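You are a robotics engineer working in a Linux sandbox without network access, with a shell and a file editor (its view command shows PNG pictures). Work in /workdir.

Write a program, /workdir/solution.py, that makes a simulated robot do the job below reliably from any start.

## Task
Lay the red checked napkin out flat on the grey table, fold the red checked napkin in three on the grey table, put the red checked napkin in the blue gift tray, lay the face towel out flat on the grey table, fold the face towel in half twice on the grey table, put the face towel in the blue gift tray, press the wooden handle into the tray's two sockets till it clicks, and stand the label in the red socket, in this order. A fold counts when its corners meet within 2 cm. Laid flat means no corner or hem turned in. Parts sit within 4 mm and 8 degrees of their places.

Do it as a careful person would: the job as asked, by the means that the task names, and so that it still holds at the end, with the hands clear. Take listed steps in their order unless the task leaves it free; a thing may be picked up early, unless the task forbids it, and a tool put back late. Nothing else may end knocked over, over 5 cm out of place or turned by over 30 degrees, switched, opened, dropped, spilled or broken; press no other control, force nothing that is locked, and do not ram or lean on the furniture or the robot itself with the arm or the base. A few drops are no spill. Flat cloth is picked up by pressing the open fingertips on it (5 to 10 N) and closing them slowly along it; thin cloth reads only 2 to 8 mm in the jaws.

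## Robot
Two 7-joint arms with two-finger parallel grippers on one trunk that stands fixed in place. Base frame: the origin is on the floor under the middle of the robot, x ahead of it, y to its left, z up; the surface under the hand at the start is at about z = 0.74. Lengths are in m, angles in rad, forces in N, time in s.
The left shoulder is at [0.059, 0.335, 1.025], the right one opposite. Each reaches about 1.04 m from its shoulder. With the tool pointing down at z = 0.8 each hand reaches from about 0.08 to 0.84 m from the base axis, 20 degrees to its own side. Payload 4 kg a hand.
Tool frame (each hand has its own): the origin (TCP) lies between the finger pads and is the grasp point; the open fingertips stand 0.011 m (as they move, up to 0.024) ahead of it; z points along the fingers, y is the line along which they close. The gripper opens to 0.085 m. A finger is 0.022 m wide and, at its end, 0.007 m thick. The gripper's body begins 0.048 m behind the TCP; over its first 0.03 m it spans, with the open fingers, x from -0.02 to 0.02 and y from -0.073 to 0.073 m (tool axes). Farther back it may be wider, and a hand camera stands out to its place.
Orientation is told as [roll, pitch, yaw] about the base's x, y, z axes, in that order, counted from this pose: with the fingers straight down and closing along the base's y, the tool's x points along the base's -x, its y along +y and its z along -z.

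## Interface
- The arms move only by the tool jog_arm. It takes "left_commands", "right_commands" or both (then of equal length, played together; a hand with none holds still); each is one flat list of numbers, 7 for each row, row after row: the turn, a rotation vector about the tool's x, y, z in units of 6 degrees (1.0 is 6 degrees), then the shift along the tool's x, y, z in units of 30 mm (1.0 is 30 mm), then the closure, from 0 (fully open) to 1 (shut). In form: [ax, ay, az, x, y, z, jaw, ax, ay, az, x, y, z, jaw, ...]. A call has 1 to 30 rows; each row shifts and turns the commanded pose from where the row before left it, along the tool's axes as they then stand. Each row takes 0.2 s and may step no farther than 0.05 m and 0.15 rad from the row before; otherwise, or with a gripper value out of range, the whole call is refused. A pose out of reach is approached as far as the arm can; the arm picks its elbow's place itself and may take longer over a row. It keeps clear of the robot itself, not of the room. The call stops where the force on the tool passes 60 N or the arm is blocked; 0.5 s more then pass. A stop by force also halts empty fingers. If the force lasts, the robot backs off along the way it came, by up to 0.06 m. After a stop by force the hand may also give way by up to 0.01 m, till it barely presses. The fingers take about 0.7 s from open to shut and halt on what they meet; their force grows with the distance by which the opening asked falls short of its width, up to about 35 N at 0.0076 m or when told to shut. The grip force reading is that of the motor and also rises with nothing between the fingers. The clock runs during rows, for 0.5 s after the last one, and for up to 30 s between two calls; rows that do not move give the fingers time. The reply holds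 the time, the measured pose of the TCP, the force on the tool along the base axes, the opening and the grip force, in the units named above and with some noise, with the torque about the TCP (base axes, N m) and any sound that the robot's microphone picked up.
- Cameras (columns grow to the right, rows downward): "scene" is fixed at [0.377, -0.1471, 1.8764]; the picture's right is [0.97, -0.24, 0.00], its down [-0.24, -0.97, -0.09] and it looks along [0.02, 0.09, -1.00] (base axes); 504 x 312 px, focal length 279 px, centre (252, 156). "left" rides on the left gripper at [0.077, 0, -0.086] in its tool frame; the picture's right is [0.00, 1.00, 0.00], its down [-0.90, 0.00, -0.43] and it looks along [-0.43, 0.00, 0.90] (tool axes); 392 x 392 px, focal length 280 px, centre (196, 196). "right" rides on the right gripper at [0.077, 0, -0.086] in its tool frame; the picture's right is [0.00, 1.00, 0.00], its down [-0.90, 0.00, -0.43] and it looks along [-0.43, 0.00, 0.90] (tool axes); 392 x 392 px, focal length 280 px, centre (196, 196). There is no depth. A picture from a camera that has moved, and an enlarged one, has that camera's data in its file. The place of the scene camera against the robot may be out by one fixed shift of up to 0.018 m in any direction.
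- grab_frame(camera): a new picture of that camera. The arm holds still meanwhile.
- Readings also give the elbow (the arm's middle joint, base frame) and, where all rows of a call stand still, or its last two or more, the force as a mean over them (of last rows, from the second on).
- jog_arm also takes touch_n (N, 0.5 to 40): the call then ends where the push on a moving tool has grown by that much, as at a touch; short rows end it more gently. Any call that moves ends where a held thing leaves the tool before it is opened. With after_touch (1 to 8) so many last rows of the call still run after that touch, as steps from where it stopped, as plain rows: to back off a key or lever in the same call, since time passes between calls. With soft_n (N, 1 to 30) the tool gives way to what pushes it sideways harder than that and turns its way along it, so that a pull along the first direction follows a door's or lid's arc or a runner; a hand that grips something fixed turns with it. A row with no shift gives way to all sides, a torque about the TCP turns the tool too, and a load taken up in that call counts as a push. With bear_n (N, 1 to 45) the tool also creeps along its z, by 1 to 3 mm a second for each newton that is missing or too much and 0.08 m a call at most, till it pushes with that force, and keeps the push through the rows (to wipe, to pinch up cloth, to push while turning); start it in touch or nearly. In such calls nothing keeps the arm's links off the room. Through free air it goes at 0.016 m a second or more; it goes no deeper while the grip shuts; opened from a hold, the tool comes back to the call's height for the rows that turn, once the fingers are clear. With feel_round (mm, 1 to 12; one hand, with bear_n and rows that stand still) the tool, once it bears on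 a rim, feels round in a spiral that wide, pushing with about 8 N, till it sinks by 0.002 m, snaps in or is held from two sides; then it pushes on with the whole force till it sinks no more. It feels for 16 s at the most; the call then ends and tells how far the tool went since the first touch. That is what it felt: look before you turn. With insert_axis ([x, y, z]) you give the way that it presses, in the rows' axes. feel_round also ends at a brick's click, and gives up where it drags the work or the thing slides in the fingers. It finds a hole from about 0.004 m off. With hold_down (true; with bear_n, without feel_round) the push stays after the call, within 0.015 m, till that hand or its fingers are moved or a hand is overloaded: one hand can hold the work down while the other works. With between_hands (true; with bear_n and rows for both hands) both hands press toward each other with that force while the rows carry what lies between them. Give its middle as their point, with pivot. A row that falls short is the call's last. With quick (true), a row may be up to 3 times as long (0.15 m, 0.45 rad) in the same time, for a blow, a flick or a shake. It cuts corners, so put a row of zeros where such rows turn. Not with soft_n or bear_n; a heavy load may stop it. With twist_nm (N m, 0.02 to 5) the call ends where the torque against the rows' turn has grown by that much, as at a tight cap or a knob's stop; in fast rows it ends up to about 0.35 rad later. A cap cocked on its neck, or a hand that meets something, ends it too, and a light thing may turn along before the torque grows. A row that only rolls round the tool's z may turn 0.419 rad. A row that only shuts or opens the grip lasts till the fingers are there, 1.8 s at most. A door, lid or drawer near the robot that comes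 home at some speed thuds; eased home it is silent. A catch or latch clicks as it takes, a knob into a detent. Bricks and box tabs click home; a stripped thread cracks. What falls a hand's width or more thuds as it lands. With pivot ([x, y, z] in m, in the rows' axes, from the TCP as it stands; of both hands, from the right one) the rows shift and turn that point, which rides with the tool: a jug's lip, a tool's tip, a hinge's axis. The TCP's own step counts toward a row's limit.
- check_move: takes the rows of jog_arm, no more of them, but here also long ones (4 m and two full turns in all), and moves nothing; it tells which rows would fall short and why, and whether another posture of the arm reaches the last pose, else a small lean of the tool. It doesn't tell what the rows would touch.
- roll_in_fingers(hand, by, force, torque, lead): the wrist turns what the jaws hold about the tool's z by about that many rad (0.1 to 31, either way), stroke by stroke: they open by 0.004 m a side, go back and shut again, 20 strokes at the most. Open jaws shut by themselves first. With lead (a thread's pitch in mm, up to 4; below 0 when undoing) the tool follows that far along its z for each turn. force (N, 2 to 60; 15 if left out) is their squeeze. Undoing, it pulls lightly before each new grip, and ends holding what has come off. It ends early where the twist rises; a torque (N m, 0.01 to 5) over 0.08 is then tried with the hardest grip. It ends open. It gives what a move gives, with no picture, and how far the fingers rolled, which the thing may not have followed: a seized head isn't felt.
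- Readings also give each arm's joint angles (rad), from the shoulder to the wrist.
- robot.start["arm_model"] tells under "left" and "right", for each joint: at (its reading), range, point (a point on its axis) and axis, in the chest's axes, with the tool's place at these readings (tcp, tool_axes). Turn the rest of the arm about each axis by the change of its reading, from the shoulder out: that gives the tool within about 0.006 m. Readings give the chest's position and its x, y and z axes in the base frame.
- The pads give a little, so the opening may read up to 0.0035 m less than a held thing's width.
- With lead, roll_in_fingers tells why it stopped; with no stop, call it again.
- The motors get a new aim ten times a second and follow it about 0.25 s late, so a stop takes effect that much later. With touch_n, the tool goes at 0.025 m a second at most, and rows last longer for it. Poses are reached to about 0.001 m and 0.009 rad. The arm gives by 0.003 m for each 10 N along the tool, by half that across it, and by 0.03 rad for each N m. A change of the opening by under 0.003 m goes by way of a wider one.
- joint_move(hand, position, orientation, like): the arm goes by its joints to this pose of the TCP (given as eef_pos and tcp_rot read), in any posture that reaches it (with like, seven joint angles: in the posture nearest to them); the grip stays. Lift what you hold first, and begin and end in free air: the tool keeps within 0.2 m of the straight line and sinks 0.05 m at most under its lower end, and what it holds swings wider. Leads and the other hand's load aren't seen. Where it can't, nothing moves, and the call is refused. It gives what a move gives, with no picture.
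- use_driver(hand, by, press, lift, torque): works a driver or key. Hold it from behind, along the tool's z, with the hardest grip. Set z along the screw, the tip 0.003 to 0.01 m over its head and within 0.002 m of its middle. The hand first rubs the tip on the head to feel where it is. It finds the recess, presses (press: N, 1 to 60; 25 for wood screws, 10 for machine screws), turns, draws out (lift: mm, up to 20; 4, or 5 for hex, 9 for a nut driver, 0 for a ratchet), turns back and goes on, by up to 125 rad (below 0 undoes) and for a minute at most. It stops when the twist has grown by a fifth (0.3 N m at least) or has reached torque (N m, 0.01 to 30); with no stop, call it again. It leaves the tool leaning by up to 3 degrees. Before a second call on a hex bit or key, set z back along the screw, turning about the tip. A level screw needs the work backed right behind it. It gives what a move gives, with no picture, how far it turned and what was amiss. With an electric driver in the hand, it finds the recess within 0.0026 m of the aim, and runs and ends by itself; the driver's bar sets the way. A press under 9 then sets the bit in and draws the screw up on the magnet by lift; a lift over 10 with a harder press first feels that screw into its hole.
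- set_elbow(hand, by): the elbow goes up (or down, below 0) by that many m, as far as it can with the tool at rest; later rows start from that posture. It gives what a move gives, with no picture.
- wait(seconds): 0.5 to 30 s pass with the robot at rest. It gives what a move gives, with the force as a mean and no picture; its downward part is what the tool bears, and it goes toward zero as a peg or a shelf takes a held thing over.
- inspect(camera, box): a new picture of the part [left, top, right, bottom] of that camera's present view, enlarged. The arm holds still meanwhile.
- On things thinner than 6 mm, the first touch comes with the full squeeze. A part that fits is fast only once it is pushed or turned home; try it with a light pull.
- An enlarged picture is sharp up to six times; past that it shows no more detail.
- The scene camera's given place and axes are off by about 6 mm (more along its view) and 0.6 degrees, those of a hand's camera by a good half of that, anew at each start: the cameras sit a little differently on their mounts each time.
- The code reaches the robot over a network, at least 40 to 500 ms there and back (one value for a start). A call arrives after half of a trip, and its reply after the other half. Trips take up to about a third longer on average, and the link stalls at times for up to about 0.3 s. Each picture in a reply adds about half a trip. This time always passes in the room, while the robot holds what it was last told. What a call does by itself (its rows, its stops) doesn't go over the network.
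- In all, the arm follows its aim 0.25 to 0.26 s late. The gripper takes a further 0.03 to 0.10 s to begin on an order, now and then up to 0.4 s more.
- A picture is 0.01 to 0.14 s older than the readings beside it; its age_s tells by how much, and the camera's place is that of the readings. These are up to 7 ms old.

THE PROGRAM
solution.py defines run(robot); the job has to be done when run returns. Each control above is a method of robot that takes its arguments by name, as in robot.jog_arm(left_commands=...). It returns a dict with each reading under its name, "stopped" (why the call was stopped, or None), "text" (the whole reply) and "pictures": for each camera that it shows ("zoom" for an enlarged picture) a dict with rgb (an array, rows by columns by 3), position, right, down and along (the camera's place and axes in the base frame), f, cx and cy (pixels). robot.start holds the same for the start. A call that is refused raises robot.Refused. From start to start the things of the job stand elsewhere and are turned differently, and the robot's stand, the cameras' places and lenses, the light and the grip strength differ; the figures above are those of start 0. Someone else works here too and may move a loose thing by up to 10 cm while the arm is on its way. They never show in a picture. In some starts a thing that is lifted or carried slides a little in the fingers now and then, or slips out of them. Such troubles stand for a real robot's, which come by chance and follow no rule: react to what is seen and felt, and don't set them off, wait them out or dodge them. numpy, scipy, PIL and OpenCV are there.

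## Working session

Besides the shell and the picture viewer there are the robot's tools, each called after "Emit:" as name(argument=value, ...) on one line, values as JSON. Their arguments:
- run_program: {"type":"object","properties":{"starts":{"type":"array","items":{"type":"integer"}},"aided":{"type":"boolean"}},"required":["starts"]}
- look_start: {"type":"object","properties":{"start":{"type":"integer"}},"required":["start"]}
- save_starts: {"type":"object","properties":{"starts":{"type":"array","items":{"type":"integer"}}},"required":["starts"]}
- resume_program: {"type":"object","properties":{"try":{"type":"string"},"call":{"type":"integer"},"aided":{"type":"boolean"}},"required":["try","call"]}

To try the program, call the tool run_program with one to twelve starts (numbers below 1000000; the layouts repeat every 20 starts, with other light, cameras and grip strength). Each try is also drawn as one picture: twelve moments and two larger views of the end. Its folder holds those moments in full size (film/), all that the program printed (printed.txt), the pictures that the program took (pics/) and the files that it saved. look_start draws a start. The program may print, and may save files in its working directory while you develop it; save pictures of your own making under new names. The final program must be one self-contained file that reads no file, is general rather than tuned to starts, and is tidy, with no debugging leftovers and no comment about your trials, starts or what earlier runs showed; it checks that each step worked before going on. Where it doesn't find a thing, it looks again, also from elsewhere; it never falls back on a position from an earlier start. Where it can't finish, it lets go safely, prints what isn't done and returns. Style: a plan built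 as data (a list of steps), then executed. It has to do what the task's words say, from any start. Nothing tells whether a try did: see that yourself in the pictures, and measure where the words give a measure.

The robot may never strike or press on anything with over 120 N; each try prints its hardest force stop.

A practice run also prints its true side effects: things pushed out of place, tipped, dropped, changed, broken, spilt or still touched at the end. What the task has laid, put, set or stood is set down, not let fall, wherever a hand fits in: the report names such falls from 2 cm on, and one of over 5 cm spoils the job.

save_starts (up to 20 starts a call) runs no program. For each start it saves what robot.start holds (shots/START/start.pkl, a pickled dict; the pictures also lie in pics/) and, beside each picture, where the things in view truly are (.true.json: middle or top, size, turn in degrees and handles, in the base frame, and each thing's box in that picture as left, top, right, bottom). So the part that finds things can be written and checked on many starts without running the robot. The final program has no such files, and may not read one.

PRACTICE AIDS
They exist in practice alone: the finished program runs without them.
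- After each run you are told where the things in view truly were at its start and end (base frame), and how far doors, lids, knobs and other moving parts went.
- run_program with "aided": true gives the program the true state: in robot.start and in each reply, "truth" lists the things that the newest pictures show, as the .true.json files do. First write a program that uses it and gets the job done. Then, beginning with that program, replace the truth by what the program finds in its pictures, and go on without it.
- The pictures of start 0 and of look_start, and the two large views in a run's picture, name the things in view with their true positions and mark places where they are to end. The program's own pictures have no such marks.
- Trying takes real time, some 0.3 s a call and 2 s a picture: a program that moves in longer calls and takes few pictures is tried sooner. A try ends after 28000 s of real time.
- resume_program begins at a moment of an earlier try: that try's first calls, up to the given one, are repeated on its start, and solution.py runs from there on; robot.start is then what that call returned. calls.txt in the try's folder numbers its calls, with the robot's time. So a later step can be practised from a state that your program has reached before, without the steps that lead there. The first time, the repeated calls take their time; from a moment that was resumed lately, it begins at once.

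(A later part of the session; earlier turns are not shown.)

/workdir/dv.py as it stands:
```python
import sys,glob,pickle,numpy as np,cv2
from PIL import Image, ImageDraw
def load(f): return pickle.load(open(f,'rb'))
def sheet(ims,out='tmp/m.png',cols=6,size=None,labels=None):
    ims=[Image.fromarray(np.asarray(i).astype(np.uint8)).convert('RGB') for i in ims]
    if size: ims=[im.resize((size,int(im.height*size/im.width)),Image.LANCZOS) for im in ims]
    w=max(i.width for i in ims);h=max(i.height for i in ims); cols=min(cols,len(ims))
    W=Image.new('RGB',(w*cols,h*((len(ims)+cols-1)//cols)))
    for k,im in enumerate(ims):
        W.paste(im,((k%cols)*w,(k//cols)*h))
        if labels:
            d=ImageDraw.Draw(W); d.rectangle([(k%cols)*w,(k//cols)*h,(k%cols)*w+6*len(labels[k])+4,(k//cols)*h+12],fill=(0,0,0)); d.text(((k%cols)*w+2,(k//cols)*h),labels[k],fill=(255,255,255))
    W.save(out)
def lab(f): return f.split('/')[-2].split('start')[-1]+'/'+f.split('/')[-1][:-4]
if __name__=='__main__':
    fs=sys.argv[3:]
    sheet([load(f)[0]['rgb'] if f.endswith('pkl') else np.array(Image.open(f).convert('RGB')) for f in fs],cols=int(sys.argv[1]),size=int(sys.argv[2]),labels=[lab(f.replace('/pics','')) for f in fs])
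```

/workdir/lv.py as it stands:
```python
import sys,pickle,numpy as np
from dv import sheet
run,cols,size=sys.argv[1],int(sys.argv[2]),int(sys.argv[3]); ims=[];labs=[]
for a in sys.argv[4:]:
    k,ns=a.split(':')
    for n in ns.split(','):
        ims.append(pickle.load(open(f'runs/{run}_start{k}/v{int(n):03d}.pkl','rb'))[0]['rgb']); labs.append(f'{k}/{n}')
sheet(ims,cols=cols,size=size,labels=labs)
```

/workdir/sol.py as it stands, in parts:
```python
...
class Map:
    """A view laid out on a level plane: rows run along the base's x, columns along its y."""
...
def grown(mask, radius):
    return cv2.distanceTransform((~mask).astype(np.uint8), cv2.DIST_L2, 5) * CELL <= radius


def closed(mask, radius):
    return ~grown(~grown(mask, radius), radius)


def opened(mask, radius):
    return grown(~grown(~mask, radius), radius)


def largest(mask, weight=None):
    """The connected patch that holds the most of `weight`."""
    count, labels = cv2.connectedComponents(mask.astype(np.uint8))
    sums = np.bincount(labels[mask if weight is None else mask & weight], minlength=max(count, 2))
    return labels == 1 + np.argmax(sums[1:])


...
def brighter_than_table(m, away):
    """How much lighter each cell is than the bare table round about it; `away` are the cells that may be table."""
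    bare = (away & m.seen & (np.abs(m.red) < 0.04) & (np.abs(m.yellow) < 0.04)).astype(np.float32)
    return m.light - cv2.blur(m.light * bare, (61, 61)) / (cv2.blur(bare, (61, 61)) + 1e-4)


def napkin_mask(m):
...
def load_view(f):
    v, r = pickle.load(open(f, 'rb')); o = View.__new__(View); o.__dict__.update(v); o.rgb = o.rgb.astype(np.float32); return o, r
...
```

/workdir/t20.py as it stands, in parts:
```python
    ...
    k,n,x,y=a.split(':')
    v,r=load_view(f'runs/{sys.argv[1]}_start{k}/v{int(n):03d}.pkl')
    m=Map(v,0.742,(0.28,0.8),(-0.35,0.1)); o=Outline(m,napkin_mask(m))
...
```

View /workdir/tmp/m.png

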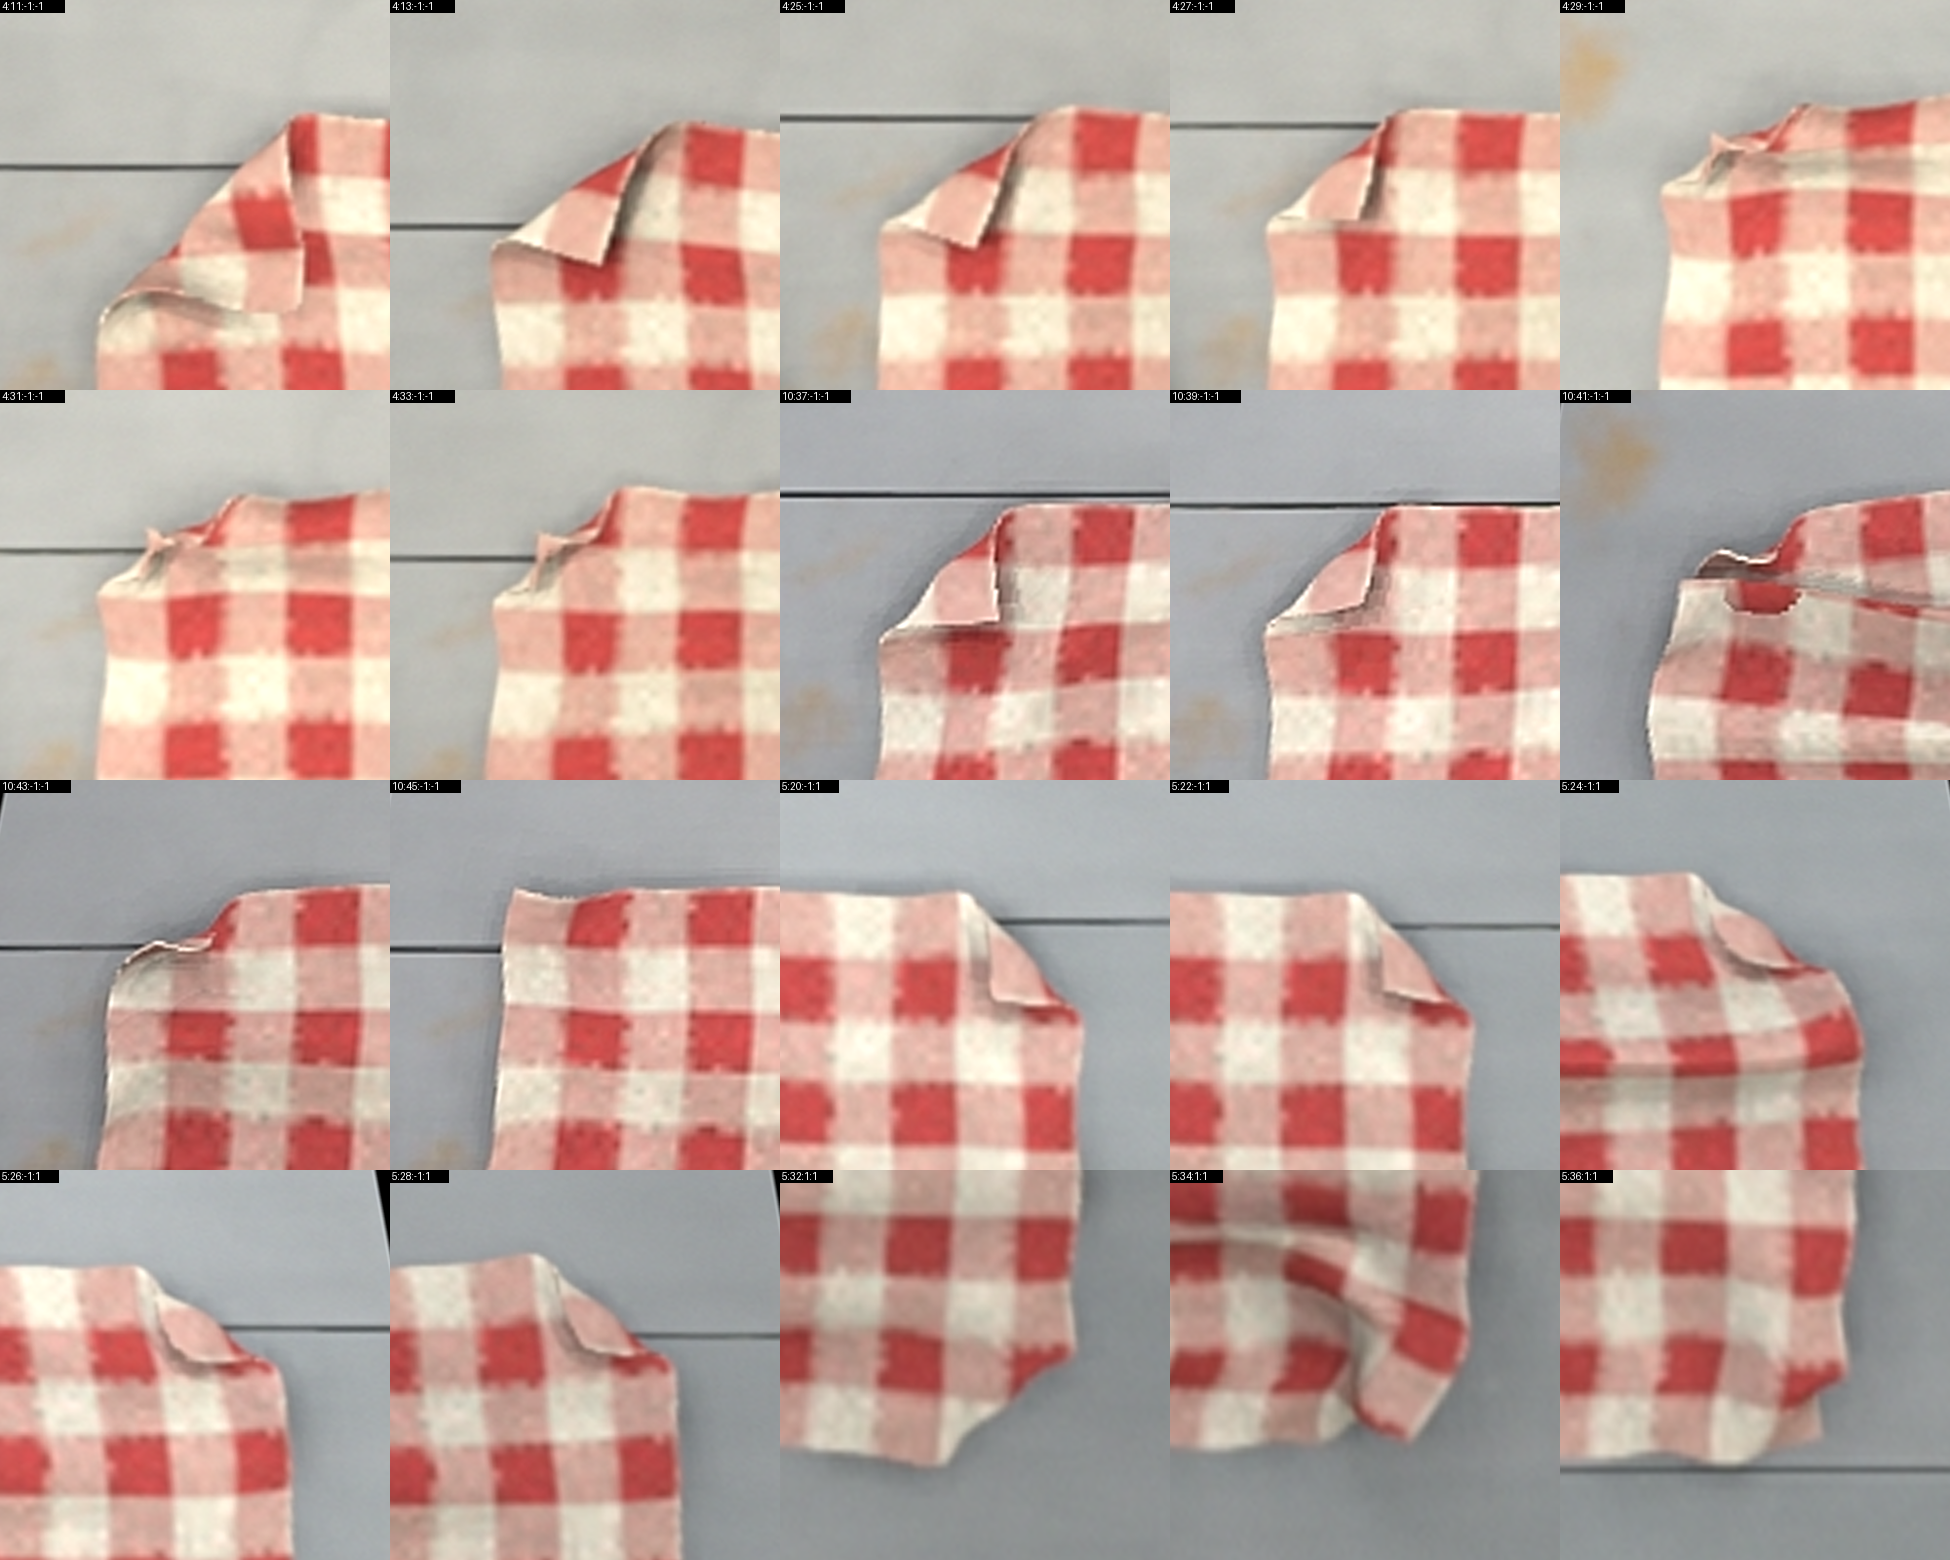

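```bash
cd /workdir && python3 lv.py 024 4 480 3:41,42,44,45 10:49,50,52,53 8:18,19,41,42; grep -A14 "fold (0.032" runs/024_start10/log.txt | cut -c1-170 | tail -16
```

```text
 1775 fold (0.032, 0.007, 7, 0) [[0.49, -0.01, 0.77, -0.1, 0.0, -0.0]]
 1780 pinch (0.032, 0.007, 7, 0) 0
 1790 touch right t 609.5 p [0.488, -0.008, 0.765, -0.099, 0.009, -0.005] err [-0.0, -0.2, 2.3, 0.0, 0.0, 0.0] F [-0.1, -1.3, 7.7] open 0.0328 q [0.3, 1.0, -0.6, 1.5, 0.6
 1796 shut right t 610.9 p [0.486, -0.022, 0.766, -0.096, 0.003, 0.002] err [-0.1, 0.4, 2.2, 0.0, 0.0, 0.0] F [-0.5, 2.4, 7.4] open 0.0031 q [0.3, 0.9, -0.6, 1.5, 0.6, 0.
 1802 lifted right t 612.4 p [0.486, -0.027, 0.774, -0.103, 0.009, 0.0] err [-0.3, -2.4, -1.4, -7.0, 6.0, -2.0] F [0.1, 0.2, -0.3] open 0.0023 q [0.3, 0.9, -0.6, 1.5, 0.6
 1818 pinch (0.036000000000000004, 0.007, 9, 0) 1
 1825 touch right t 620.2 p [0.489, -0.011, 0.764, -0.1, 0.002, -0.05] err [-0.2, 0.2, 2.5, 0.0, 0.0, 0.0] F [-1.5, 1.0, 8.2] open 0.036 q [0.3, 1.0, -0.6, 1.5, 0.6, 0.9,
 1832 shut right t 621.6 p [0.488, -0.029, 0.766, -0.1, 0.0, -0.052] err [0.1, 0.4, 2.3, 0.0, 0.0, 0.0] F [0.7, 2.6, 7.6] open 0.0033 q [0.3, 0.9, -0.6, 1.5, 0.6, 0.9, 1.
 1836 lifted right t 622.5 p [0.486, -0.035, 0.772, -0.098, -0.002, -0.063] err [-1.1, -2.6, -2.9, 2.0, -2.0, -11.0] F [0.2, 0.5, 0.3] open 0.0033 q [0.3, 0.9, -0.6, 1.5,
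 1856 pinch (0.04000000000000001, 0.007, 11, 0) 2
 1863 touch right t 630.8 p [0.49, -0.014, 0.764, -0.107, -0.005, -0.105] err [-0.1, 0.2, 2.0, 0.0, 0.0, 0.0] F [-0.4, 1.6, 6.8] open 0.0413 q [0.4, 1.0, -0.6, 1.4, 0.6, 
 1870 shut right t 632.1 p [0.489, -0.034, 0.766, -0.105, -0.007, -0.104] err [-0.1, 0.2, 3.6, 0.0, 0.0, 0.0] F [-0.5, 1.5, 12.0] open 0.0085 q [0.3, 1.0, -0.6, 1.5, 0.7,
 1874 lifted right t 633.1 p [0.487, -0.039, 0.771, -0.105, 0.002, -0.115] err [-1.4, -2.0, -3.0, 0.0, 9.0, -11.0] F [-0.4, -0.9, -0.3] open 0.0078 q [0.3, 0.9, -0.6, 1.5
 1897 hang right t 640.8 p [0.362, -0.414, 1.023, -1.569, -0.014, -0.011] err [-0.4, 0.6, 0.8, 1.8, -14.0, -11.0] F [0.0, 0.2, 0.7] open 0.0078 q [-0.7, 0.1, -0.5, 1.9, 0
 1919 down right t 648.2 p [0.602, -0.416, 0.775, -1.571, -0.014, -0.005] err [-1.5, -1.3, -0.8, -0.2, -14.0, -5.0] F [0.4, 0.2, -0.7] open 0.0078 q [-0.3, 0.9, -0.4, 1.4
```

View /workdir/tmp/m.png

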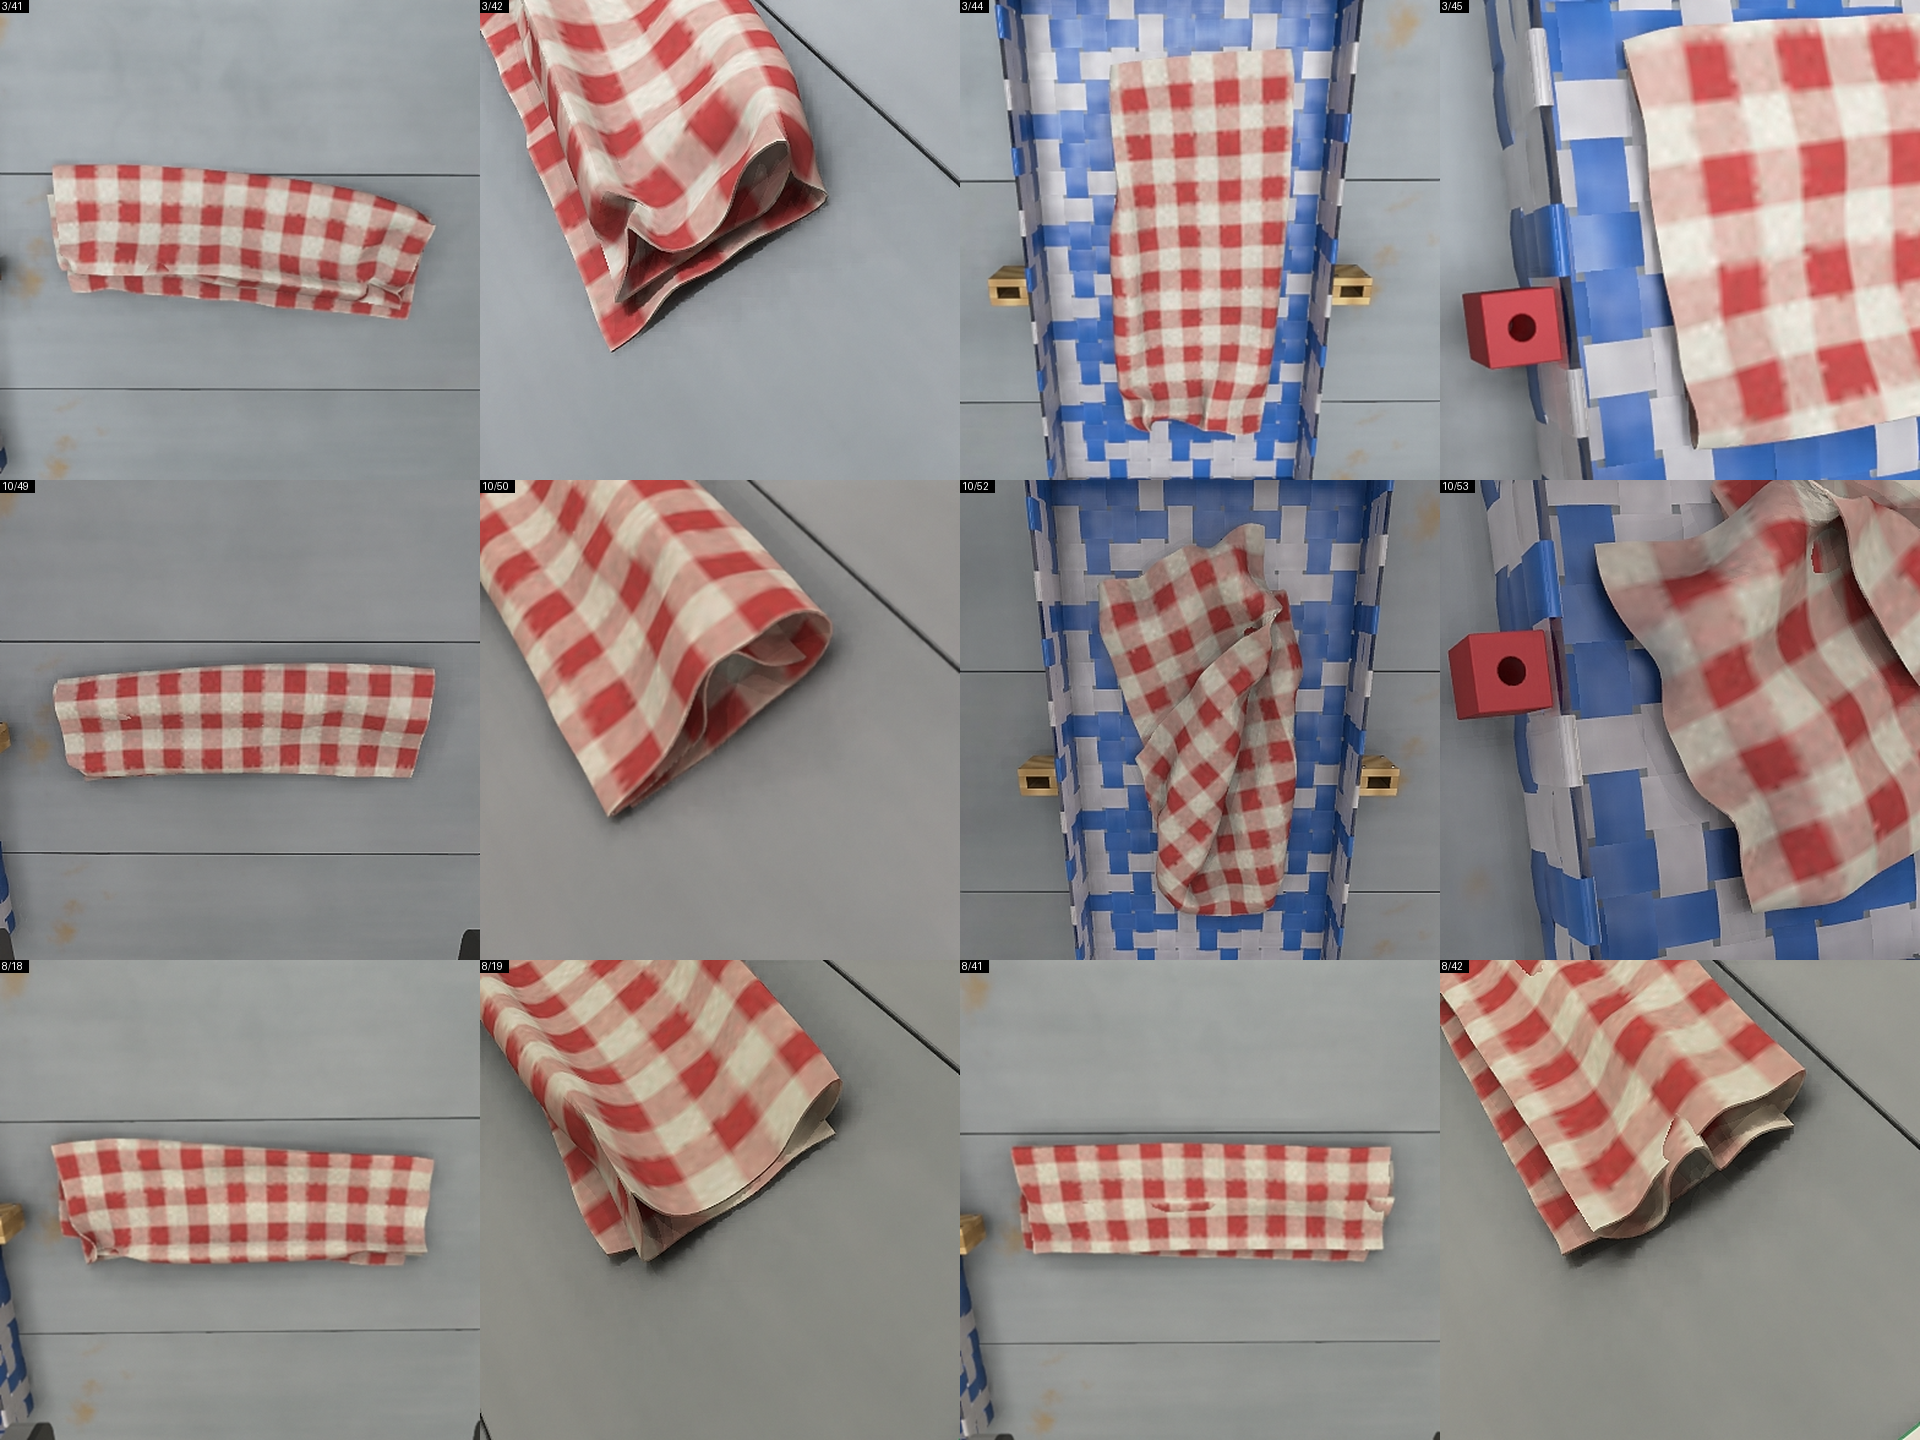

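```bash
cd /workdir && cat > t21.py <<'EOF'
import sys,numpy as np,cv2
from sol import *
from dv import sheet
ims=[];labs=[]
for a in sys.argv[2:]:
    k,n=a.split(':')
    v,r=load_view(f'runs/{sys.argv[1]}_start{k}/v{int(n):03d}.pkl')
    m=Map(v,0.742,(0.33,0.68),(-0.31,0.05)); mask=napkin_mask(m)
    red = opened(m.seen & (m.red > 0.16) & (m.yellow < np.minimum(0.26, m.red * 0.8)) & (m.yellow > -0.1) & (m.light > -1.6), 0.0015)
    body = largest(closed(red, 0.009)); b=brighter_than_table(m, ~grown(body, 0.008))
    im=m.rgb.clip(0,255).astype(np.uint8).copy(); im[mask&~cv2.erode(mask.astype(np.uint8),np.ones((3,3))).astype(bool)]=(0,0,255)
    f=lambda x,s: np.repeat((128+x*s).clip(0,255).astype(np.uint8)[...,None],3,-1)
    ims+=[im,f(m.red,800),f(m.yellow,800),f(b,400)]; labs+=[a,'red','yellow','bright']
sheet(ims,'tmp/m.png',8,245,labs)
EOF
python3 t21.py 024 1:42 1:17 4:13 4:25 4:37 5:20 5:30 10:31 1:31 5:36
```

```text
(no output)
```

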